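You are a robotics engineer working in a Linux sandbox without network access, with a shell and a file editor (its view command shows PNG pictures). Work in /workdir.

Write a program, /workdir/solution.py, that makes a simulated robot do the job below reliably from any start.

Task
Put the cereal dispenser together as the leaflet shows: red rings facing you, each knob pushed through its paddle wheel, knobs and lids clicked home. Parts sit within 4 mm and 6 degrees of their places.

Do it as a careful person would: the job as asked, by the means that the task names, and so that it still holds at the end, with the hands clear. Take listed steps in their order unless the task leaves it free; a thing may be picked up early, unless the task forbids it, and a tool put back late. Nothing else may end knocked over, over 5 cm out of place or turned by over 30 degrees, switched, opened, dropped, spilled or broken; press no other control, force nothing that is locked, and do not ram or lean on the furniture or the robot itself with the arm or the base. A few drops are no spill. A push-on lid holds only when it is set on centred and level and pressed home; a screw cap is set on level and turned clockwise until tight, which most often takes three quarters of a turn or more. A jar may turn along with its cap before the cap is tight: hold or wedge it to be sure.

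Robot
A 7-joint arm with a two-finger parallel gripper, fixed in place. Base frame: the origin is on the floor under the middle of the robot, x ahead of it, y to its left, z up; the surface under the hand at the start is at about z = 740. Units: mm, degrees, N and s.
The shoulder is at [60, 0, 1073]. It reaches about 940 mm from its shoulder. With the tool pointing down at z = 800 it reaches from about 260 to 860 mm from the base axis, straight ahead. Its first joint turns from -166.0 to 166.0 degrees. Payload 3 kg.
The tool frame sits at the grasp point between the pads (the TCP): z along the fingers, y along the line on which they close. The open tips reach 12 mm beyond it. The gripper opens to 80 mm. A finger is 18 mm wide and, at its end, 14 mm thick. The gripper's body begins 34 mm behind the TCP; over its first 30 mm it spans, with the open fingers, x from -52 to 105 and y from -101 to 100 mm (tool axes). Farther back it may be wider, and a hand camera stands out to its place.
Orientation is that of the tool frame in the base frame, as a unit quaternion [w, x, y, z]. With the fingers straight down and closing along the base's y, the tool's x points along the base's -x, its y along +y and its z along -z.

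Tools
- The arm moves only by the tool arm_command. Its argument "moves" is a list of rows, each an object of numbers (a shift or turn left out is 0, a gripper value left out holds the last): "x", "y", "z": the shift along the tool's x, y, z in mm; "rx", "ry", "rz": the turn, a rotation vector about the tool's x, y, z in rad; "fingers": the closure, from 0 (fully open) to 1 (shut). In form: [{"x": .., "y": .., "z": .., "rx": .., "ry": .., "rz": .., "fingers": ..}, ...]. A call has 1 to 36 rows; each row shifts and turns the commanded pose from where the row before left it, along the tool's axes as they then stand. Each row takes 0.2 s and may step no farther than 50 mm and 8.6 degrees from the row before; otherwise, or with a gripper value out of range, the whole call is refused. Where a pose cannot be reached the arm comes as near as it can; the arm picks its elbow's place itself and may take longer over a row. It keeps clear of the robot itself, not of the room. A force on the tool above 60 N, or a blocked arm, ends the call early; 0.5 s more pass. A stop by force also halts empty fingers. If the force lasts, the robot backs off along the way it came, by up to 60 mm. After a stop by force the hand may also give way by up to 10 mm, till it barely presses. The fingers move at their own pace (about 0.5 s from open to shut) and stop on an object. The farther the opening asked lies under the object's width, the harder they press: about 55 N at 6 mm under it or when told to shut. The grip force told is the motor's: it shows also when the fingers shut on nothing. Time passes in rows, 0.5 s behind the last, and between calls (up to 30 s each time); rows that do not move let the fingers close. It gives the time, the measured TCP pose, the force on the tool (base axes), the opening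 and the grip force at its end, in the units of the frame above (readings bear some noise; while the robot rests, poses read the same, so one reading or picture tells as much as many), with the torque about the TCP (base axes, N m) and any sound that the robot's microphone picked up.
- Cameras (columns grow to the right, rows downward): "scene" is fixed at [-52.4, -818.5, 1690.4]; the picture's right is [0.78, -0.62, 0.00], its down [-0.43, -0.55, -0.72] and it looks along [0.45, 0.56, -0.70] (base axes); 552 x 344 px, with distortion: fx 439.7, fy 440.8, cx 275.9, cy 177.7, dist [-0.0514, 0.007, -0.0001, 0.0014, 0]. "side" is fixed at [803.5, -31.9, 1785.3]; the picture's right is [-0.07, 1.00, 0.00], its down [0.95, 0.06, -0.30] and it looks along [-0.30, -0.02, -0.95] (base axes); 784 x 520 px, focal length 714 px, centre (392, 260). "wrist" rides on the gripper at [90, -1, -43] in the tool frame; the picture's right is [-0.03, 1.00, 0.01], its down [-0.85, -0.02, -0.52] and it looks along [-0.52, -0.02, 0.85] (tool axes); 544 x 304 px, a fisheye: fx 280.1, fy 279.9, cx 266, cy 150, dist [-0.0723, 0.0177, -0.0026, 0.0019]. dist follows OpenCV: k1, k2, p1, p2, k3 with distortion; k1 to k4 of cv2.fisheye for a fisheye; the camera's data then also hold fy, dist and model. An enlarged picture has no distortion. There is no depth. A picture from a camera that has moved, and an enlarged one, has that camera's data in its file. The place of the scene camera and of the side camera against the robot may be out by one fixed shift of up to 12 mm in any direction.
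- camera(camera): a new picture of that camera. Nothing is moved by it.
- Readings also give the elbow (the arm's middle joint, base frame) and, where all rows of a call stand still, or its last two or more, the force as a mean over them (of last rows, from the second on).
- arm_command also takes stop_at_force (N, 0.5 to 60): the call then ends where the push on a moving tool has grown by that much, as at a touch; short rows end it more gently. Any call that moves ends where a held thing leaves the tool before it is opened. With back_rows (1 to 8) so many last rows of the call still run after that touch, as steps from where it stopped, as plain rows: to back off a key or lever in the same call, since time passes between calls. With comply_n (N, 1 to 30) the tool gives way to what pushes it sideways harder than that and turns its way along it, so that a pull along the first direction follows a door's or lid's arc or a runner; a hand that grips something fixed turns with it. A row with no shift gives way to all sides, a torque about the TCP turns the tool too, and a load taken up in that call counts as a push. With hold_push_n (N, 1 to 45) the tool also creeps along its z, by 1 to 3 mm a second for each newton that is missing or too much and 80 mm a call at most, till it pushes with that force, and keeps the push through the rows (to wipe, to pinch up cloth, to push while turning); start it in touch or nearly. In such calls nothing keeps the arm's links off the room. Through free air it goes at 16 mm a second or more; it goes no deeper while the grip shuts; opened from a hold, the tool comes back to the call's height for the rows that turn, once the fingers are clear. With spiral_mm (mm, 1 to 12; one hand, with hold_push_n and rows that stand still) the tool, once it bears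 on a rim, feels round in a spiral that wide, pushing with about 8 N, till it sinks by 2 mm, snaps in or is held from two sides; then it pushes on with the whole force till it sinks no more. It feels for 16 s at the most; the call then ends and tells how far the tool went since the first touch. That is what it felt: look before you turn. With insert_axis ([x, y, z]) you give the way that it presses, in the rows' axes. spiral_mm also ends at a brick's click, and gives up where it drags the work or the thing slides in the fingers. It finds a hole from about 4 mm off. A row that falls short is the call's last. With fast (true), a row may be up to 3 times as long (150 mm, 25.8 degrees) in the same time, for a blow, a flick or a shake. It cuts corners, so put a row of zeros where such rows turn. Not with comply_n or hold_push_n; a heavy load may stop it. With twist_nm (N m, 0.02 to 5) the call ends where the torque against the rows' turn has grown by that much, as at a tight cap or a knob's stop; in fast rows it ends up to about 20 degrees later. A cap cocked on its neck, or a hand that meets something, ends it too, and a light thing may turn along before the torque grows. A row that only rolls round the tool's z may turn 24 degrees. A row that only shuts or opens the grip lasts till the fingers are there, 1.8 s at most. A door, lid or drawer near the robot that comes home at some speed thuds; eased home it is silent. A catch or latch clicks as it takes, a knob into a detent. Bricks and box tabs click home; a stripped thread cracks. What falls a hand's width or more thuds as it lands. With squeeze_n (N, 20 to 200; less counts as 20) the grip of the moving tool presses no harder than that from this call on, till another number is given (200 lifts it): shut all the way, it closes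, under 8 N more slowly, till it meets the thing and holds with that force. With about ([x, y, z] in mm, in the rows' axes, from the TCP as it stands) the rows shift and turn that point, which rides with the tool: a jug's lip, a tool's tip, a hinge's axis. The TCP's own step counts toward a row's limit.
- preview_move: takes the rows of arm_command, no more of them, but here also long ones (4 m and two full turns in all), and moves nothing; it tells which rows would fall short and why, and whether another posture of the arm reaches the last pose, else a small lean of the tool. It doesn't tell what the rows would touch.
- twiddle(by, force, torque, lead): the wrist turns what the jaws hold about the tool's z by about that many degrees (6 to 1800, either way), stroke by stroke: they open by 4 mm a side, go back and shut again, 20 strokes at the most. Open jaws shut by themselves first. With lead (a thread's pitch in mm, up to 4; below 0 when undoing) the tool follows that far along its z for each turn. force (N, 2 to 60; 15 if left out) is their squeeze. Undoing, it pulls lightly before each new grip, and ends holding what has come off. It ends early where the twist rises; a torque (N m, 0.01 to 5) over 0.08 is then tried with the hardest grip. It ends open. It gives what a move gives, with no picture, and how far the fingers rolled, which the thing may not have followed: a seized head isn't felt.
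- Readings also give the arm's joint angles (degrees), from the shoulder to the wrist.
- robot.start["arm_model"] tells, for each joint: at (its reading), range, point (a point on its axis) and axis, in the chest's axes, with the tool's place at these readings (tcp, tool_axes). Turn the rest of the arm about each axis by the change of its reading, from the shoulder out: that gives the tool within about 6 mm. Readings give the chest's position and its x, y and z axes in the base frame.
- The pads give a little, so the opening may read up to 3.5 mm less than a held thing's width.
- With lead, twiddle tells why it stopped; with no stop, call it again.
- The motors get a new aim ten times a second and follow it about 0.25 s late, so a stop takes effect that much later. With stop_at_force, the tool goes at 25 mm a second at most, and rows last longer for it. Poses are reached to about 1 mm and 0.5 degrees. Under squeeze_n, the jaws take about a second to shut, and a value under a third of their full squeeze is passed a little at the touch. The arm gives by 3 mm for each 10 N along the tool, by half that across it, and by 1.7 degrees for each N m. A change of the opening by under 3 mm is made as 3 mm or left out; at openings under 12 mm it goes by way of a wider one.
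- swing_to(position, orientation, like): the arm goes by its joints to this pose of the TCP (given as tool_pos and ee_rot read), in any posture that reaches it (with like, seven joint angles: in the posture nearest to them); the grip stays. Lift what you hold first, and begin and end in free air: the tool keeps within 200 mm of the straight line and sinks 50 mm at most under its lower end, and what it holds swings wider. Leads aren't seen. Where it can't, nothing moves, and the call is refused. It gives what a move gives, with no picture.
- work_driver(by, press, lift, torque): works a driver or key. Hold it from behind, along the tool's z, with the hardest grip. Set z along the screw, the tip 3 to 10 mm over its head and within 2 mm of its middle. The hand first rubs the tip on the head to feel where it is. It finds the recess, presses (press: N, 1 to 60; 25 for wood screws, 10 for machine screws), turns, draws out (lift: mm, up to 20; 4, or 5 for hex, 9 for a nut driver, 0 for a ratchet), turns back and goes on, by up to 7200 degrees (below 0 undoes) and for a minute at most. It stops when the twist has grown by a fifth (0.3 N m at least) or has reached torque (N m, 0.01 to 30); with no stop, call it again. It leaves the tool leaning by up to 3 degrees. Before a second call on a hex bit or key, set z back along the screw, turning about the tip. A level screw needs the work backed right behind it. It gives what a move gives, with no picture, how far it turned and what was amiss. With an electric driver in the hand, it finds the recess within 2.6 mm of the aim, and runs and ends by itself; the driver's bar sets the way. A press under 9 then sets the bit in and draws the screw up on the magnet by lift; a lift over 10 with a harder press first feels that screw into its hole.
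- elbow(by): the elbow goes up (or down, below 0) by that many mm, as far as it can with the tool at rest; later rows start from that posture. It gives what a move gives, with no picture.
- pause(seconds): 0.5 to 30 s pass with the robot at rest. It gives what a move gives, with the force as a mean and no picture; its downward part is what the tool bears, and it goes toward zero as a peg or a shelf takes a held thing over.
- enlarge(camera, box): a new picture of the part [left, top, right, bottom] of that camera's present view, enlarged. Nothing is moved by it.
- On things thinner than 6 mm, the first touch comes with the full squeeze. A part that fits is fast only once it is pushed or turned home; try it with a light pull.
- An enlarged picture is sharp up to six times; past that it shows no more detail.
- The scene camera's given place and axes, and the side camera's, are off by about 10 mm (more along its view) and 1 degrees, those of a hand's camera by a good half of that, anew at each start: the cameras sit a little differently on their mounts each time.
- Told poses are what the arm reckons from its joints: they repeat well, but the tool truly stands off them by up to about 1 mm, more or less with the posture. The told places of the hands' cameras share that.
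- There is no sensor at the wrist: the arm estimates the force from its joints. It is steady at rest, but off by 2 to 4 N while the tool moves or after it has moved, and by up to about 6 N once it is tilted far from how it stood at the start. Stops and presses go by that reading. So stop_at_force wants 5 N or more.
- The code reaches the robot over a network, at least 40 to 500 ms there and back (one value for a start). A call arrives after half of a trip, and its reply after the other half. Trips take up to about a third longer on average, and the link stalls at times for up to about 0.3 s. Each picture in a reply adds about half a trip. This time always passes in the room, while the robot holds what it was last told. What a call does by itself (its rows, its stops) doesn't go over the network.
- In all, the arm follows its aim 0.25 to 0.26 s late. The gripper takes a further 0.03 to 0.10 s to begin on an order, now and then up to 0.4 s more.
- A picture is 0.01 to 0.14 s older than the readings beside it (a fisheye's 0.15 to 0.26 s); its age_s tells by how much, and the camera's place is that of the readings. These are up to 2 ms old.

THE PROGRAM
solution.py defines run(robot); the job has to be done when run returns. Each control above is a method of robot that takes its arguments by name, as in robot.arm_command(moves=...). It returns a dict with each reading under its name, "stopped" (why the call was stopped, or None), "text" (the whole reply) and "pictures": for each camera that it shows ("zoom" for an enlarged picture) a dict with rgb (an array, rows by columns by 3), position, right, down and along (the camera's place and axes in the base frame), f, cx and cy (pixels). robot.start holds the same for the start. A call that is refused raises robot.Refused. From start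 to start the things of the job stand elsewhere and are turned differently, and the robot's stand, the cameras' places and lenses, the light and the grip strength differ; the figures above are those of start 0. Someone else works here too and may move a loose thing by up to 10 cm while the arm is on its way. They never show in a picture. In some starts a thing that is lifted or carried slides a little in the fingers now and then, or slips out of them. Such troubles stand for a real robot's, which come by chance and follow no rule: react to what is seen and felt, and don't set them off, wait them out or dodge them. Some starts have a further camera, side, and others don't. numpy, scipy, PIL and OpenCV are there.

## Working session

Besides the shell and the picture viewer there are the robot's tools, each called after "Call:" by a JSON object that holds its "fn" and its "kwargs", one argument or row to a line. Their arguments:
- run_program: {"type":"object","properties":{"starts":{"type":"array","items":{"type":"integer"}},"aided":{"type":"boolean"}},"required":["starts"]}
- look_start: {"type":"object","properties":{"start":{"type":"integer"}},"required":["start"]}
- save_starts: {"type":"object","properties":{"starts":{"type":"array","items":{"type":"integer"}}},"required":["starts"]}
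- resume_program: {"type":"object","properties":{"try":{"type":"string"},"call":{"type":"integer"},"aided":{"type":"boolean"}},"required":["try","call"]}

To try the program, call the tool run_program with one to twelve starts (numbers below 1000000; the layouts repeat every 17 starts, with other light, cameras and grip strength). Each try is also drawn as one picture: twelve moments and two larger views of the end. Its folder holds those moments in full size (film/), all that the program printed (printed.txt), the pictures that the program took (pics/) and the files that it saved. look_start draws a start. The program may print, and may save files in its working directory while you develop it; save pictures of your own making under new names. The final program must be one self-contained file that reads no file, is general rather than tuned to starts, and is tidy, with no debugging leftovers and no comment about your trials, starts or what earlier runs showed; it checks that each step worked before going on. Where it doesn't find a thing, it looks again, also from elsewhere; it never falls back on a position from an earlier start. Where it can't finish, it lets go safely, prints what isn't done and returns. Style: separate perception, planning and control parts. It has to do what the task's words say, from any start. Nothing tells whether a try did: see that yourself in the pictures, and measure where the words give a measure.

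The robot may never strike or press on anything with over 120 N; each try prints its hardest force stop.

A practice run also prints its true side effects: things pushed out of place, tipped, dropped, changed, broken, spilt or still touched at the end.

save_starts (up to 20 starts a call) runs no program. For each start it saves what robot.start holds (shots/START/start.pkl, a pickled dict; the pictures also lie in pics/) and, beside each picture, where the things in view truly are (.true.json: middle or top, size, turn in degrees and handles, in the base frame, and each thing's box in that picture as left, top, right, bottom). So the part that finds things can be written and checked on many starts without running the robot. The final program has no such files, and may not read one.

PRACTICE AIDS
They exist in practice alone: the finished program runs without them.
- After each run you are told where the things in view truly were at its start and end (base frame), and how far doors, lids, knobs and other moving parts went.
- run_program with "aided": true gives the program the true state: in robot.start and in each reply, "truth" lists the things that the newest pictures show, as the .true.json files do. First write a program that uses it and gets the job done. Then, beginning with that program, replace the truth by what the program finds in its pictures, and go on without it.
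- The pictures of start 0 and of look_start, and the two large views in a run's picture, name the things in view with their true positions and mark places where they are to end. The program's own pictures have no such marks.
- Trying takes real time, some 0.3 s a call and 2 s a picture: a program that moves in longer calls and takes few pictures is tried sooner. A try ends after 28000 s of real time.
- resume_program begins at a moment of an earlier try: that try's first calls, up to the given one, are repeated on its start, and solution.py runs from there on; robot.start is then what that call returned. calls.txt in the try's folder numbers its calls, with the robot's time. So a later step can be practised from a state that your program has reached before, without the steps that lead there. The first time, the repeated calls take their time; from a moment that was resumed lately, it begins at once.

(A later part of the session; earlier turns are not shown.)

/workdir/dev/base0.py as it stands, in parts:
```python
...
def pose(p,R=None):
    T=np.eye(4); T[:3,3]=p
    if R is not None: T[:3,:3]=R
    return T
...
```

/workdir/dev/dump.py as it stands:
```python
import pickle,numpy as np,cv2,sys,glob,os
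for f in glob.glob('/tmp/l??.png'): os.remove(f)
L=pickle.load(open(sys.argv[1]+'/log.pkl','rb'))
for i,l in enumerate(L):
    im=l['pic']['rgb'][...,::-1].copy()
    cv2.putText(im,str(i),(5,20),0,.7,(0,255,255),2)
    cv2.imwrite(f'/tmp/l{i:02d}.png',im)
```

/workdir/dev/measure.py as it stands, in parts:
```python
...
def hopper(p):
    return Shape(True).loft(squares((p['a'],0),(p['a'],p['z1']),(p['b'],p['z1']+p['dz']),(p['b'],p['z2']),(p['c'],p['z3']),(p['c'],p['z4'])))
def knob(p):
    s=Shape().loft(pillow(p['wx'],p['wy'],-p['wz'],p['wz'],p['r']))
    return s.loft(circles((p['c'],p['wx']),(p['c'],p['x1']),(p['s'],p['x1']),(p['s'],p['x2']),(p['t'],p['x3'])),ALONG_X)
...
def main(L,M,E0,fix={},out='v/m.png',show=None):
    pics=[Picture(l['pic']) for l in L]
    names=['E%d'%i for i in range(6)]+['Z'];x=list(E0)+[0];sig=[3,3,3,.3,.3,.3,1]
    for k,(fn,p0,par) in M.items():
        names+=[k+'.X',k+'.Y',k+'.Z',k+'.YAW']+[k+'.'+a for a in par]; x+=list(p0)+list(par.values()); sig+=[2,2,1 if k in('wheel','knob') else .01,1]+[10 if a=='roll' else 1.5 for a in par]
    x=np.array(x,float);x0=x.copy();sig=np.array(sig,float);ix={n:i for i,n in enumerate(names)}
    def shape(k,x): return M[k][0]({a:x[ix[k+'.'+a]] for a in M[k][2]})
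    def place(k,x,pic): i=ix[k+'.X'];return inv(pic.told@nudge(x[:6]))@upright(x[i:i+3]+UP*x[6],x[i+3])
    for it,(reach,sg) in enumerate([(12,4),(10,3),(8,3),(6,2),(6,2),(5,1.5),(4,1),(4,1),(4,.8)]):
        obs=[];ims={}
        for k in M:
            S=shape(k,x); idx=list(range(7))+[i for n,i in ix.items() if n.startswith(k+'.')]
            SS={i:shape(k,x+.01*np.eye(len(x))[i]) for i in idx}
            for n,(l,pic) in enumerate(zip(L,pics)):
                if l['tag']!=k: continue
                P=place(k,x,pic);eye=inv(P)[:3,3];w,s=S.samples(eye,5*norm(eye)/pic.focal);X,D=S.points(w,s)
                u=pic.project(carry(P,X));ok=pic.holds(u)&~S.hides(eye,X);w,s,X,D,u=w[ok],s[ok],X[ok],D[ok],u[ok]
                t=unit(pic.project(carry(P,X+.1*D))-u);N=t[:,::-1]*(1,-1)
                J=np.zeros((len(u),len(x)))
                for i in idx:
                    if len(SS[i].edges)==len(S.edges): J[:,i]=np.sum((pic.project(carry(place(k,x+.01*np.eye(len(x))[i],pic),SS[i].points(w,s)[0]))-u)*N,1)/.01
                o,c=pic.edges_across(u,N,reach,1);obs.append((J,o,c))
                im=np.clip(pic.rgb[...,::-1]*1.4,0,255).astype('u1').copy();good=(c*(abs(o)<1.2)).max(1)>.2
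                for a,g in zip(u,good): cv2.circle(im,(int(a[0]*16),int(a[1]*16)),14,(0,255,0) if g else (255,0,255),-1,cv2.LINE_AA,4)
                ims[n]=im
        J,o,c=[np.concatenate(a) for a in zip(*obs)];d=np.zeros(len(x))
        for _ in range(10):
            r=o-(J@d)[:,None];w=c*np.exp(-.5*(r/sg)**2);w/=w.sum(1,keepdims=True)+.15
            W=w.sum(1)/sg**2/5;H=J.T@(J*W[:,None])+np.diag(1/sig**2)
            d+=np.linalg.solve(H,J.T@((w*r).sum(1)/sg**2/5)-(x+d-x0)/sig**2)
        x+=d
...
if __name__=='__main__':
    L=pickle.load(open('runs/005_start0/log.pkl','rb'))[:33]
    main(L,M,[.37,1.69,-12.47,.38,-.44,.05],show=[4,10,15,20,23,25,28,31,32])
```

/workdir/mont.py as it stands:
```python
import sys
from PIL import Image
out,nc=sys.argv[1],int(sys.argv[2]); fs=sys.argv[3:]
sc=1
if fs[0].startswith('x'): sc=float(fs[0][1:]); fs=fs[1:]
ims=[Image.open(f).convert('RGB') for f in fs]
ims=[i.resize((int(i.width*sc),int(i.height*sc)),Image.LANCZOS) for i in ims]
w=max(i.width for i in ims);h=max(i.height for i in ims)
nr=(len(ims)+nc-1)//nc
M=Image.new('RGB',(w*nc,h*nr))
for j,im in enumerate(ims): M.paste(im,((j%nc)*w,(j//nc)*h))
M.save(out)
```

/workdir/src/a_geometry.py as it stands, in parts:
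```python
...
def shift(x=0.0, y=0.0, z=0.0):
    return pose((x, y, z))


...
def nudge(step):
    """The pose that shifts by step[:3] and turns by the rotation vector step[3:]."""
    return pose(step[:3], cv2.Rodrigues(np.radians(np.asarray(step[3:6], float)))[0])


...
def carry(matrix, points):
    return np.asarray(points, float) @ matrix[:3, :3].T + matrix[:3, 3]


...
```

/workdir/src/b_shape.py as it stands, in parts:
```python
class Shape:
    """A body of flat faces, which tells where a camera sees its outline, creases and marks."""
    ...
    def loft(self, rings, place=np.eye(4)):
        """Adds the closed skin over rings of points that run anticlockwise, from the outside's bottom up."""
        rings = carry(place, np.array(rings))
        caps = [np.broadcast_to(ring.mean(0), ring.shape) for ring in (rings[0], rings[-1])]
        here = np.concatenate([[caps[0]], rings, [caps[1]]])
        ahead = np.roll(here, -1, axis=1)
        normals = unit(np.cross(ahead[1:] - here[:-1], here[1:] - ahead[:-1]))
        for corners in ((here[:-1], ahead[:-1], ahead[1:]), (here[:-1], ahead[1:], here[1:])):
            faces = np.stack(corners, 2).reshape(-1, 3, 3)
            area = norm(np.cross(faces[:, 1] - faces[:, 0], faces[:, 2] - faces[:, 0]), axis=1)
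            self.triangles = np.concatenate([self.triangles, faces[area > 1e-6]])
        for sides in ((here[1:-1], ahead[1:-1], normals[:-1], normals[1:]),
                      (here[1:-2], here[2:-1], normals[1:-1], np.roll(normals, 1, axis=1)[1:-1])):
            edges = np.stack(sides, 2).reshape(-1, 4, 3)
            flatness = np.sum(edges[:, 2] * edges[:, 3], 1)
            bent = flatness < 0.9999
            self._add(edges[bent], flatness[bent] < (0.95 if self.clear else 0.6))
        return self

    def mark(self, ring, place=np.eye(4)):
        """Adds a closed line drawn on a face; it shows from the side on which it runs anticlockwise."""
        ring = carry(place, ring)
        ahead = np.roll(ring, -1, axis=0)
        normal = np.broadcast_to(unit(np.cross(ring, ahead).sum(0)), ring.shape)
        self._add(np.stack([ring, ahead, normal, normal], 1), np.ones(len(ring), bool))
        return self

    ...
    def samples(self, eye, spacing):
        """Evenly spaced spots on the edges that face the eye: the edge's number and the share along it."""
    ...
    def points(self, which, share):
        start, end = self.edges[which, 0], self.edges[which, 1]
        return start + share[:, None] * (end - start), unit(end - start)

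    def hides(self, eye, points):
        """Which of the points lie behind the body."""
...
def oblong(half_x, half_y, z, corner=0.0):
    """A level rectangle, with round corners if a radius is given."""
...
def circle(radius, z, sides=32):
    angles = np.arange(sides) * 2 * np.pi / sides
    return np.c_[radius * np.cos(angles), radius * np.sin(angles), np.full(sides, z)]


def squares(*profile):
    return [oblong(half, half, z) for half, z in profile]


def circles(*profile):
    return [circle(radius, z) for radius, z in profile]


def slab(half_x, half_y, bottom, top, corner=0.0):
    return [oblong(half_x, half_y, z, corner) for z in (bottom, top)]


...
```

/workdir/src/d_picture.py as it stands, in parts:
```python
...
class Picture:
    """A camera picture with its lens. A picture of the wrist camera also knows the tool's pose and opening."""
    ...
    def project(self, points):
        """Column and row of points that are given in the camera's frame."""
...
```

```bash
cd /workdir; head -38 runs/007_start0/printed.txt | cut -c1-150; python3 dev/dump.py runs/007_start0; python3 mont.py v/m.png 4 x0.75 /tmp/l??.png
```

```text
swing [-0.1 -0.2 -0.4] [22.6, -0.6, 10.1, 140.8, 0.0, 39.9, 16.6] [0.2, 0.7, 0.3] 1.4 []
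go [460.9 257.  790.8] err [ 0.   0.5 -0.5] [0.1  0.13 0.06] F [-0.7, -0.2, -0.4] w 79.9 t 2.8 []
grip 0 56.3 55.0 [-0.4, -0.3, -0.7]
go [460.9 257.  970.8] err [-0.7 -0.1 -0.4] [0.1  0.13 0.06] F [-0.8, 0.2, -1.3] w 56.3 t 5.7 []
swing [-0.1  1.5 -0.6] [2.0, 7.8, -6.8, 125.4, 1.2, 46.9, 0.5] [-1.4, 0.2, -0.8] 7.9 []
go [607.3 -46.4 909.3] err [ 0.1   0.74 -0.1 ] [ 0.11 -0.01 -0.06] F [-0.8, 0.6, -0.1] w 56.3 t 9.7 []
go [607.3 -46.4 883.3] err [0.4  0.24 2.5 ] [ 0.    0.   -0.06] F [-0.5, 0.0, 1.0] w 56.3 t 11.4 ["stopped in row 1: the force on the tool changed by 
grip 80 79.9 0.1 [-0.5, 0.2, 0.8]
go [607.3 -46.4 986.3] err [0.   0.14 0.  ] [ 0.11 -0.01 -0.06] F [-0.2, 1.0, -1.3] w 79.9 t 13.6 []
[('dispenser stand', [599.0, -103.0, 798.0], -96.0, 0, [740.0, 855.0]), ('chute', [417.0, 179.0, 770.0], -95.0, 90, [740.0, 800.0]), ('chute', [607.0,
WHEEL
swing [-0.4  0.1 -0.1] [11.4, 14.3, 0.0, 115.9, 0.2, 49.8, 34.2] [-1.1, -0.9, 0.1] 15.3 []
grip 30 29.8 0.0 [-0.8, -0.2, 0.4]
go [641.2 117.5 866.8] err [ 0.51 -0.05  0.6 ] [-0.22  0.05  0.14] F [-0.3, -0.1, 1.2] w 29.8 t 17.4 []
pause [-0.7, -0.1, 1.2] [-0.02, -0.03, -0.13] 29.8
grip 0 2.9 54.6 [-1.0, 0.0, 1.3]
go [ 641.2  117.5 1016.8] err [-0.09 -0.75  0.1 ] [-0.09  0.13  0.14] F [0.5, 0.6, -1.7] w 2.9 t 21.0 []
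pause [0.6, 0.2, -1.8] [-0.2, 0.3, -0.11] 2.9
[('dispenser stand', [599.0, -103.0, 798.0], -96.0, 0, [740.0, 855.0]), ('clear hopper', [658.0, 155.0, 957.0], -23.0, 0, [890.0, 1025.0]), ('clear ho
swing [ 0.  -0.3  0.3] [-13.4, -28.2, -0.6, 155.0, -0.3, 53.2, -13.5] [0.1, 0.5, -2.1] 24.5 []
go [417.  -89.  878.8] err [-0.1  0.6  0.5] [0.   0.   0.34] F [0.8, 0.8, -1.2] w 2.9 t 26.2 []
go [417.  -89.  863.8] err [ 0.5 -0.1  7.1] [-0.11  0.    0.34] F [-2.0, 0.4, -1.3] w 2.9 t 27.4 ["stopped in row 1: the force on the tool changed by 
grip 30 30.0 0.1 [-2.2, 0.4, -0.2]
go [417.  -89.  968.8] err [-1.   0.4 -0.1] [-0.11  0.   -0.23] F [-0.6, 0.3, -0.8] w 30.0 t 30.0 []
grip 62 62.0 0.0 [-0.6, 0.1, -0.8]
swing [0.2 0.1 0.4] [10.1, 2.4, 8.8, 132.9, -0.3, 44.8, -67.9] [-1.5, -0.3, 0.3] 33.2 []
go [544.  165.5 817.8] err [0.34 0.6  0.6 ] [-0.09 -0.24  0.04] F [-0.6, 1.5, -0.6] w 62.0 t 34.6 []
go [544.  165.5 792.8] err [-0.16  0.1   0.3 ] [-0.25 -0.24  0.04] F [-0.9, 0.2, 1.0] w 62.0 t 36.1 []
grip 0 45.6 55.3 [-0.8, 0.6, -0.3]
go [544.  165.5 992.8] err [-0.56  0.    0.6 ] [ 0.    0.   -0.04] F [0.0, -0.1, -0.1] w 45.6 t 39.3 []
swing [ 0.1  1.5 -0.1] [-3.3, 5.3, -1.4, 123.8, 0.2, 51.0, -89.0] [-0.8, -0.2, -0.2] 42.3 []
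go [607.3 -46.4 944.9] err [0.9  1.54 1.  ] [ 0.    0.   -0.18] F [0.2, -0.2, 0.9] w 45.6 t 43.2 []
go [607.3 -46.4 908.9] err [0.2  0.24 0.  ] [0.26 0.23 0.3 ] F [-1.0, 1.1, 0.5] w 45.6 t 46.9 []
grip 70 69.7 0.0 [-0.9, 1.1, 0.6]
go [ 607.3  -46.4 1004.9] err [-0.7  -0.86  0.5 ] [ 0.08 -0.09 -0.18] F [-0.4, -0.6, -0.5] w 69.7 t 49.1 []
[('dispenser stand', [599.0, -103.0, 798.0], -96.0, 0, [740.0, 855.0]), ('paddle wheel', [549.0, 245.0, 770.0], 87.0, 90, [748.0, 793.0]), ('paddle wh
swing [-0.2 -0.3  0.2] [-28.1, -17.7, 28.0, 157.2, 21.1, 16.0, -12.7] [-2.3, 1.8, 0.1] 51.8 []
KNOB
```

View /workdir/v/m.png

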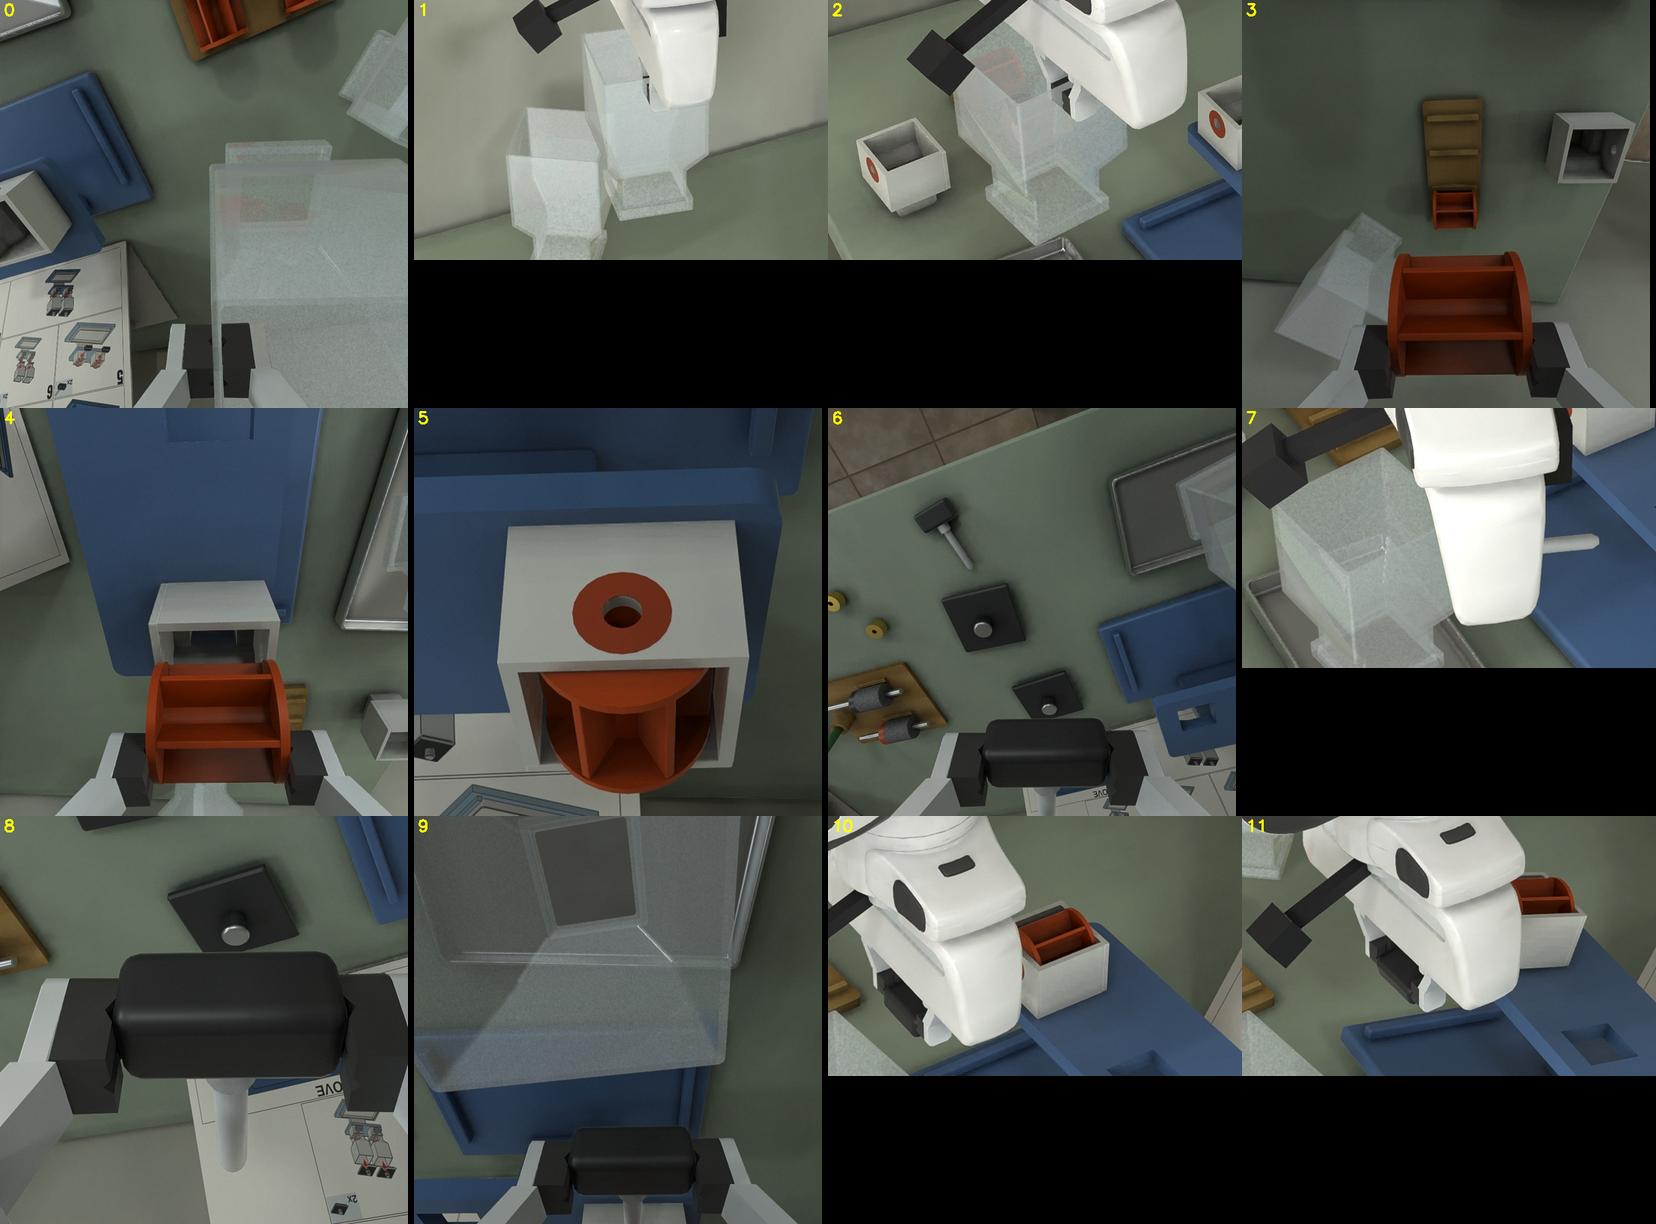

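```bash
cd /workdir
cat > /tmp/a.py <<'E'
exec(open('/workdir/dev/measure.py').read().split("if __name__")[0])
L=pickle.load(open('runs/007_start0/log.pkl','rb')); L6=pickle.load(open('runs/006_start0/log.pkl','rb'))
E=nudge([0.86,1.09,-11.42,0.25,-0.5,0.21])
def draw(l,S,T):
    pic=Picture(l['pic']);P=inv(pic.told@E)@l['T']@T;eye=inv(P)[:3,3];w,s=S.samples(eye,5*norm(eye)/pic.focal);X,D=S.points(w,s);X=X[~S.hides(eye,X)]
    im=(255*(pic.rgb[...,::-1]/255)**.55).astype('u1').copy()
    for a in pic.project(carry(P,X)): cv2.circle(im,(int(a[0]*16),int(a[1]*16)),10,(0,255,0),-1,cv2.LINE_AA,4)
    return im
K=knob(dict(wx=10.77, wy=20.84, wz=7.84, r=3.76, c=6.01, x1=19.22, s=3.96, x2=66.19, t=1.94, x3=69.83))
G=inv(pose([0,0,6],np.diag([-1.,1,-1])))
def fing(w):
    s=Shape()
    for k in(-1,1): s.loft(slab(9,7,-12,12),shift(0,k*(w/2+7)))
    return s
H=hopper(dict(a=32,z1=7,dz=.01,b=27,z2=36,c=43,z3=58,z4=135.8))
a=[draw(L[8],K,G),draw(L[9],K,G),draw(L[0],H,inv(pose([0,-41.7,126.6],np.diag([-1.,1,-1])))),draw(L6[0],fing(80),np.eye(4)),draw(L6[1],fing(45),np.eye(4)),draw(L6[2],fing(10),np.eye(4))]
cv2.imwrite('v/m.png',np.vstack([np.hstack(a[:3]),np.hstack(a[3:])[300:]]))
E
python3 /tmp/a.py; cat runs/007_start0/calls.txt | tr '\n' ';' | cut -c900-
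```

```text
 52.5 s arm_command;47 52.6 s enlarge;48 54.3 s swing_to;49 56.0 s arm_command;50 57.5 s arm_command;51 59.3 s arm_command;52 60.1 s arm_command;53 60.2 s enlarge;54 60.3 s camera;55 60.4 s enlarge;56 60.5 s enlarge;57 62.4 s swing_to;58 63.6 s arm_command;59 64.4 s arm_command;60 64.4 s enlarge;61 64.6 s camera;62 64.7 s enlarge;63 66.2 s arm_command;64 66.2 s camera;65 68.5 s arm_command;66 69.2 s arm_command;67 70.0 s arm_command;68 70.9 s arm_command;69 71.7 s arm_command;70 72.5 s arm_command;71 72.5 s camera;72 72.7 s camera;73 72.8 s enlarge;
```

View /workdir/v/m.png

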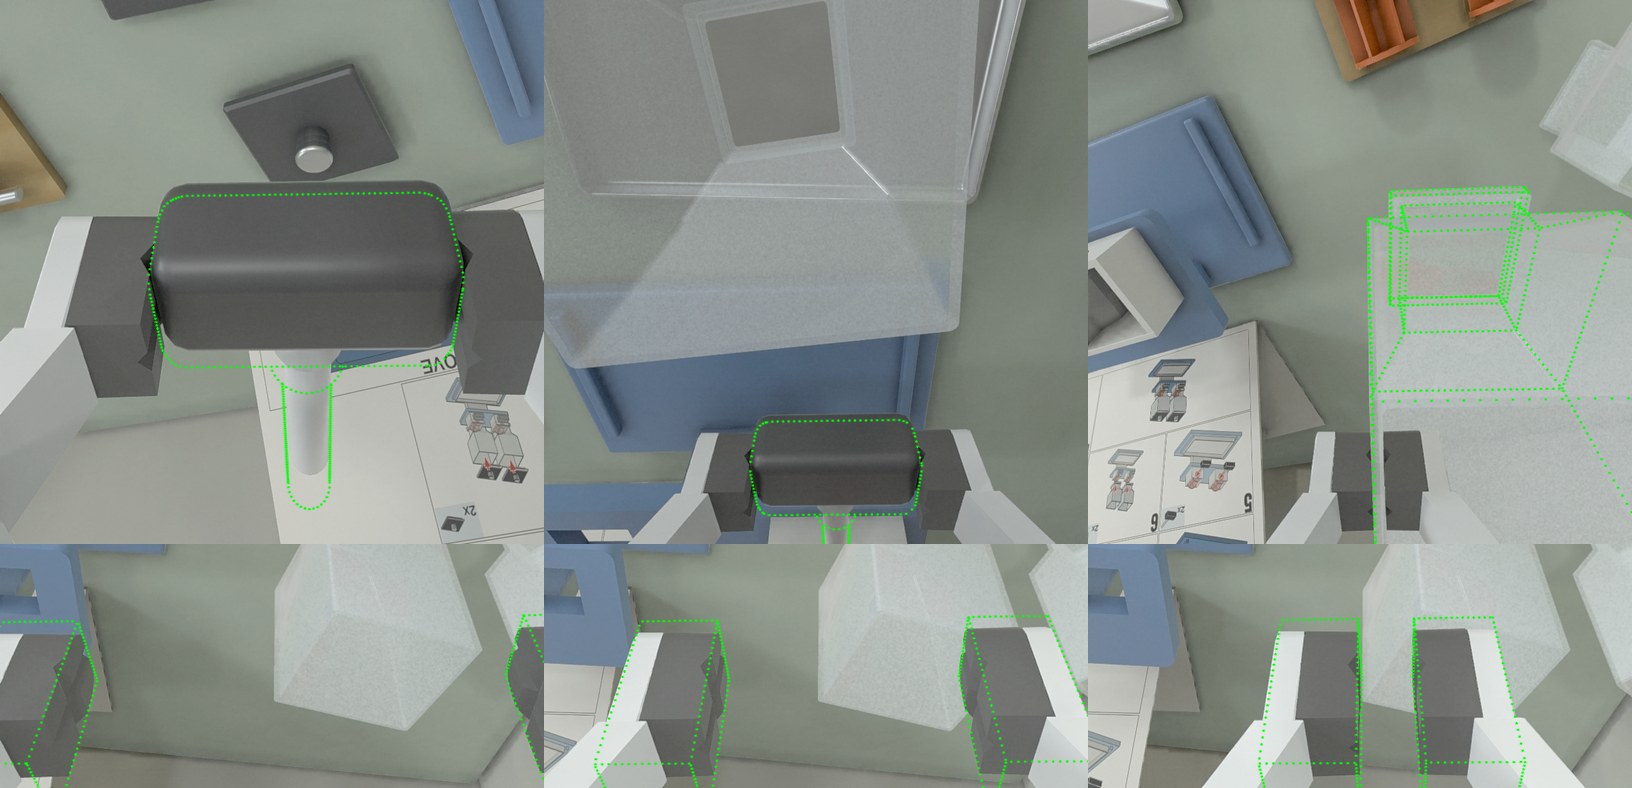

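```bash
cd /workdir; sed -i 's/flatness\[bent\] < (0.95 if self.clear else 0.6))/(flatness[bent] < 0.6) \& (not self.clear))/' src/b_shape.py; cat > /tmp/a.py <<'E'
exec(open('/workdir/dev/measure.py').read().split("if __name__")[0].replace("[(12,4),(10,3),(8,3),(6,2),(6,2),","[(6,2),(6,1.5),(6,1.5),").replace("np.clip(pic.rgb[...,::-1]*1.4,0,255)","(255*(pic.rgb[...,::-1]/255)**.8)"))
L=pickle.load(open('runs/005_start0/log.pkl','rb'))[:34]
def hopper(p):
    return Shape(True).loft(squares((p['a'],0),(p['a'],p['z1']),(p['b'],p['z1']),(p['b'],p['z2']),(p['c'],p['z3']),(p['c'],p['z4']))).mark(oblong(p['n'],p['n'],p['nz']))
def lid(p):
    s=Shape().loft([oblong(a,a,z,2) for a,z in ((p['a']-p['c0'],p['z0']),(p['a'],p['z0']+p['c0']),(p['a'],p['z1']-p['c']),(p['a']-p['c'],p['z1']))]).loft(squares((p['b']-p['ch'],0),(p['b'],p['ch']),(p['b'],p['z0'])))
    return s.loft(circles((p['k'],p['z1']),(p['k'],p['z2']-2),(p['k']-.6,p['z2']-.6),(p['k']-2,p['z2']))).mark(oblong(p['a']-p['c'],p['a']-p['c'],p['z1']))
def tray(p):
    return Shape().loft([oblong(p['x']-i,p['y']-i,z,r) for i,z,r in((1,0,p['r']),(0,1.5,p['r']),(0,p['z']-1,p['r']),(.8,p['z'],p['r']))])
M=dict(stand=(stand,(598.85,-102.06,740.8,-6),dict(bx=77.8,by=125.5,bz=16,br=5,sx=50.2,sy=96.5,s0=103,s1=115,sr=8,sc=18.7,cx=10,cy=45,cr=3,cc=57,rx=55,ry=4,rz=24,rc=-10,rs=106,h=18.5,hc=2.5,hs=56.2)),
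 chute=(chute,(460.9,257,740.8,16.16),dict(o=28,z0=19.5,z1=60,i=24,zf=22,s=18,ch=2,chz=2,r0=4.5,r1=11.5,hz=46.6)),
 wheel=(wheel,(544,165.5,770.8,-3.2),dict(r=22.5,l0=20,l1=23,h=6.4,t=1.2,v=22,roll=30)),
 hopper=(hopper,(657.4,156.2,740.8,-22.7),dict(a=32,z1=8,b=28,z2=38,c=43,z3=58,z4=135.6,n=24,nz=8)),
 knob=(knob,(363.7,-228.2,748.5,-27.5),dict(wx=11,wy=21,wz=8,r=3.8,c=6,x1=19,s=4,x2=66,t=2,x3=70)),
 lid=(lid,(425.9,-343.2,740.8,-14.7),dict(a=44.2,z0=8,z1=14,c=2,c0=1.5,b=39.7,ch=2,k=11,z2=34)),
 tray=(tray,(417.3,-47,740.8,-9.3),dict(x=55.2,y=100.4,z=18,r=5)))
main(L,M,[0.86,1.09,-11.42,0.25,-0.5,0.21],show=[11,23,32])
# fingers
L6=pickle.load(open('runs/006_start0/log.pkl','rb'))
pic=Picture(L6[2]['pic']);C=inv(L6[2]['T'])@pic.told@nudge([0.86,1.09,-11.42,0.25,-0.5,0.21]);print(C.round(3))
for u,v in[(192,387),(214,387),(269,387),(327,386),(381,384),(402,383),(203,473),(268,473),(336,473),(392,472),(225,531),(385,530)]:
    d=C[:3,:3]@[(u+.5-pic.data['cx'])/pic.focal,(v+.5-pic.data['cy'])/pic.focal,1];x=8.75 if v<500 else -8.75;print((C[:3,3]+d*(x-C[0,3])/d[0]).round(1),end=' ')
E
python3 /tmp/a.py
```

```text
[ 0.91  1.05 -9.52  0.24 -0.51  0.31  0.66]
stand X=598.85, Y=-102.07, Z=740.80, YAW=-6.12, bx=77.42, by=124.88, bz=16.73, br=6.34?, sx=49.91, sy=95.85, s0=102.15, s1=114.12, sr=8.32, sc=18.58, cx=10.57?, cy=44.26, cr=2.01?, cc=57.17?, rx=55.42, ry=3.80, rz=25.36?, rc=-11.58, rs=105.31, h=18.41, hc=2.58, hs=55.89
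chute X=460.92, Y=256.98, Z=740.80, YAW=16.08, o=27.85, z0=18.94, z1=58.95, i=23.81, zf=22.87, s=17.87, ch=2.00?, chz=1.22, r0=4.53, r1=11.45, hz=45.89
wheel X=543.97, Y=165.51, Z=770.18, YAW=-3.27, r=22.38, l0=19.87, l1=22.95, h=6.38, t=1.18, v=21.84, roll=30.06
hopper X=657.42, Y=156.17, Z=740.80, YAW=-22.73, a=32.28, z1=6.65, b=25.78, z2=37.69, c=42.60, z3=57.61, z4=134.90, n=25.56, nz=7.32
knob X=363.97, Y=-228.28, Z=747.91, YAW=-27.59, wx=10.67, wy=20.63, wz=7.78, r=3.75, c=5.95, x1=19.02, s=3.92, x2=65.60, t=1.91, x3=69.12
lid X=426.02, Y=-343.29, Z=740.80, YAW=-14.79, a=43.93, z0=7.44, z1=13.05, c=2.16, c0=-0.12, b=39.18?, ch=2.52?, k=11.26, z2=32.90
tray X=417.55, Y=-47.90, Z=740.80, YAW=-9.47, x=53.41, y=99.84, z=16.11, r=4.15?
[[-3.6000e-02 -8.5600e-01 -5.1700e-01  9.4908e+01]
 [ 9.9900e-01 -2.5000e-02 -2.9000e-02 -8.5200e-01]
 [ 1.2000e-02 -5.1700e-01  8.5600e-01 -5.3290e+01]
 [ 0.0000e+00  0.0000e+00  0.0000e+00  1.0000e+00]]
[  8.7 -18.8   9.8] [  8.8 -14.9   9.8] [ 8.8 -5.1  9.6] [8.8 5.1 9.7] [ 8.8 14.6 10. ] [ 8.8 18.3 10.1] [  8.8 -15.1  -5.3] [ 8.8 -5.  -5.4] [ 8.8  5.3 -5.5] [ 8.8 13.8 -5.4] [ -8.8 -13.   -5.4] [-8.8 14.  -5.4] 
```

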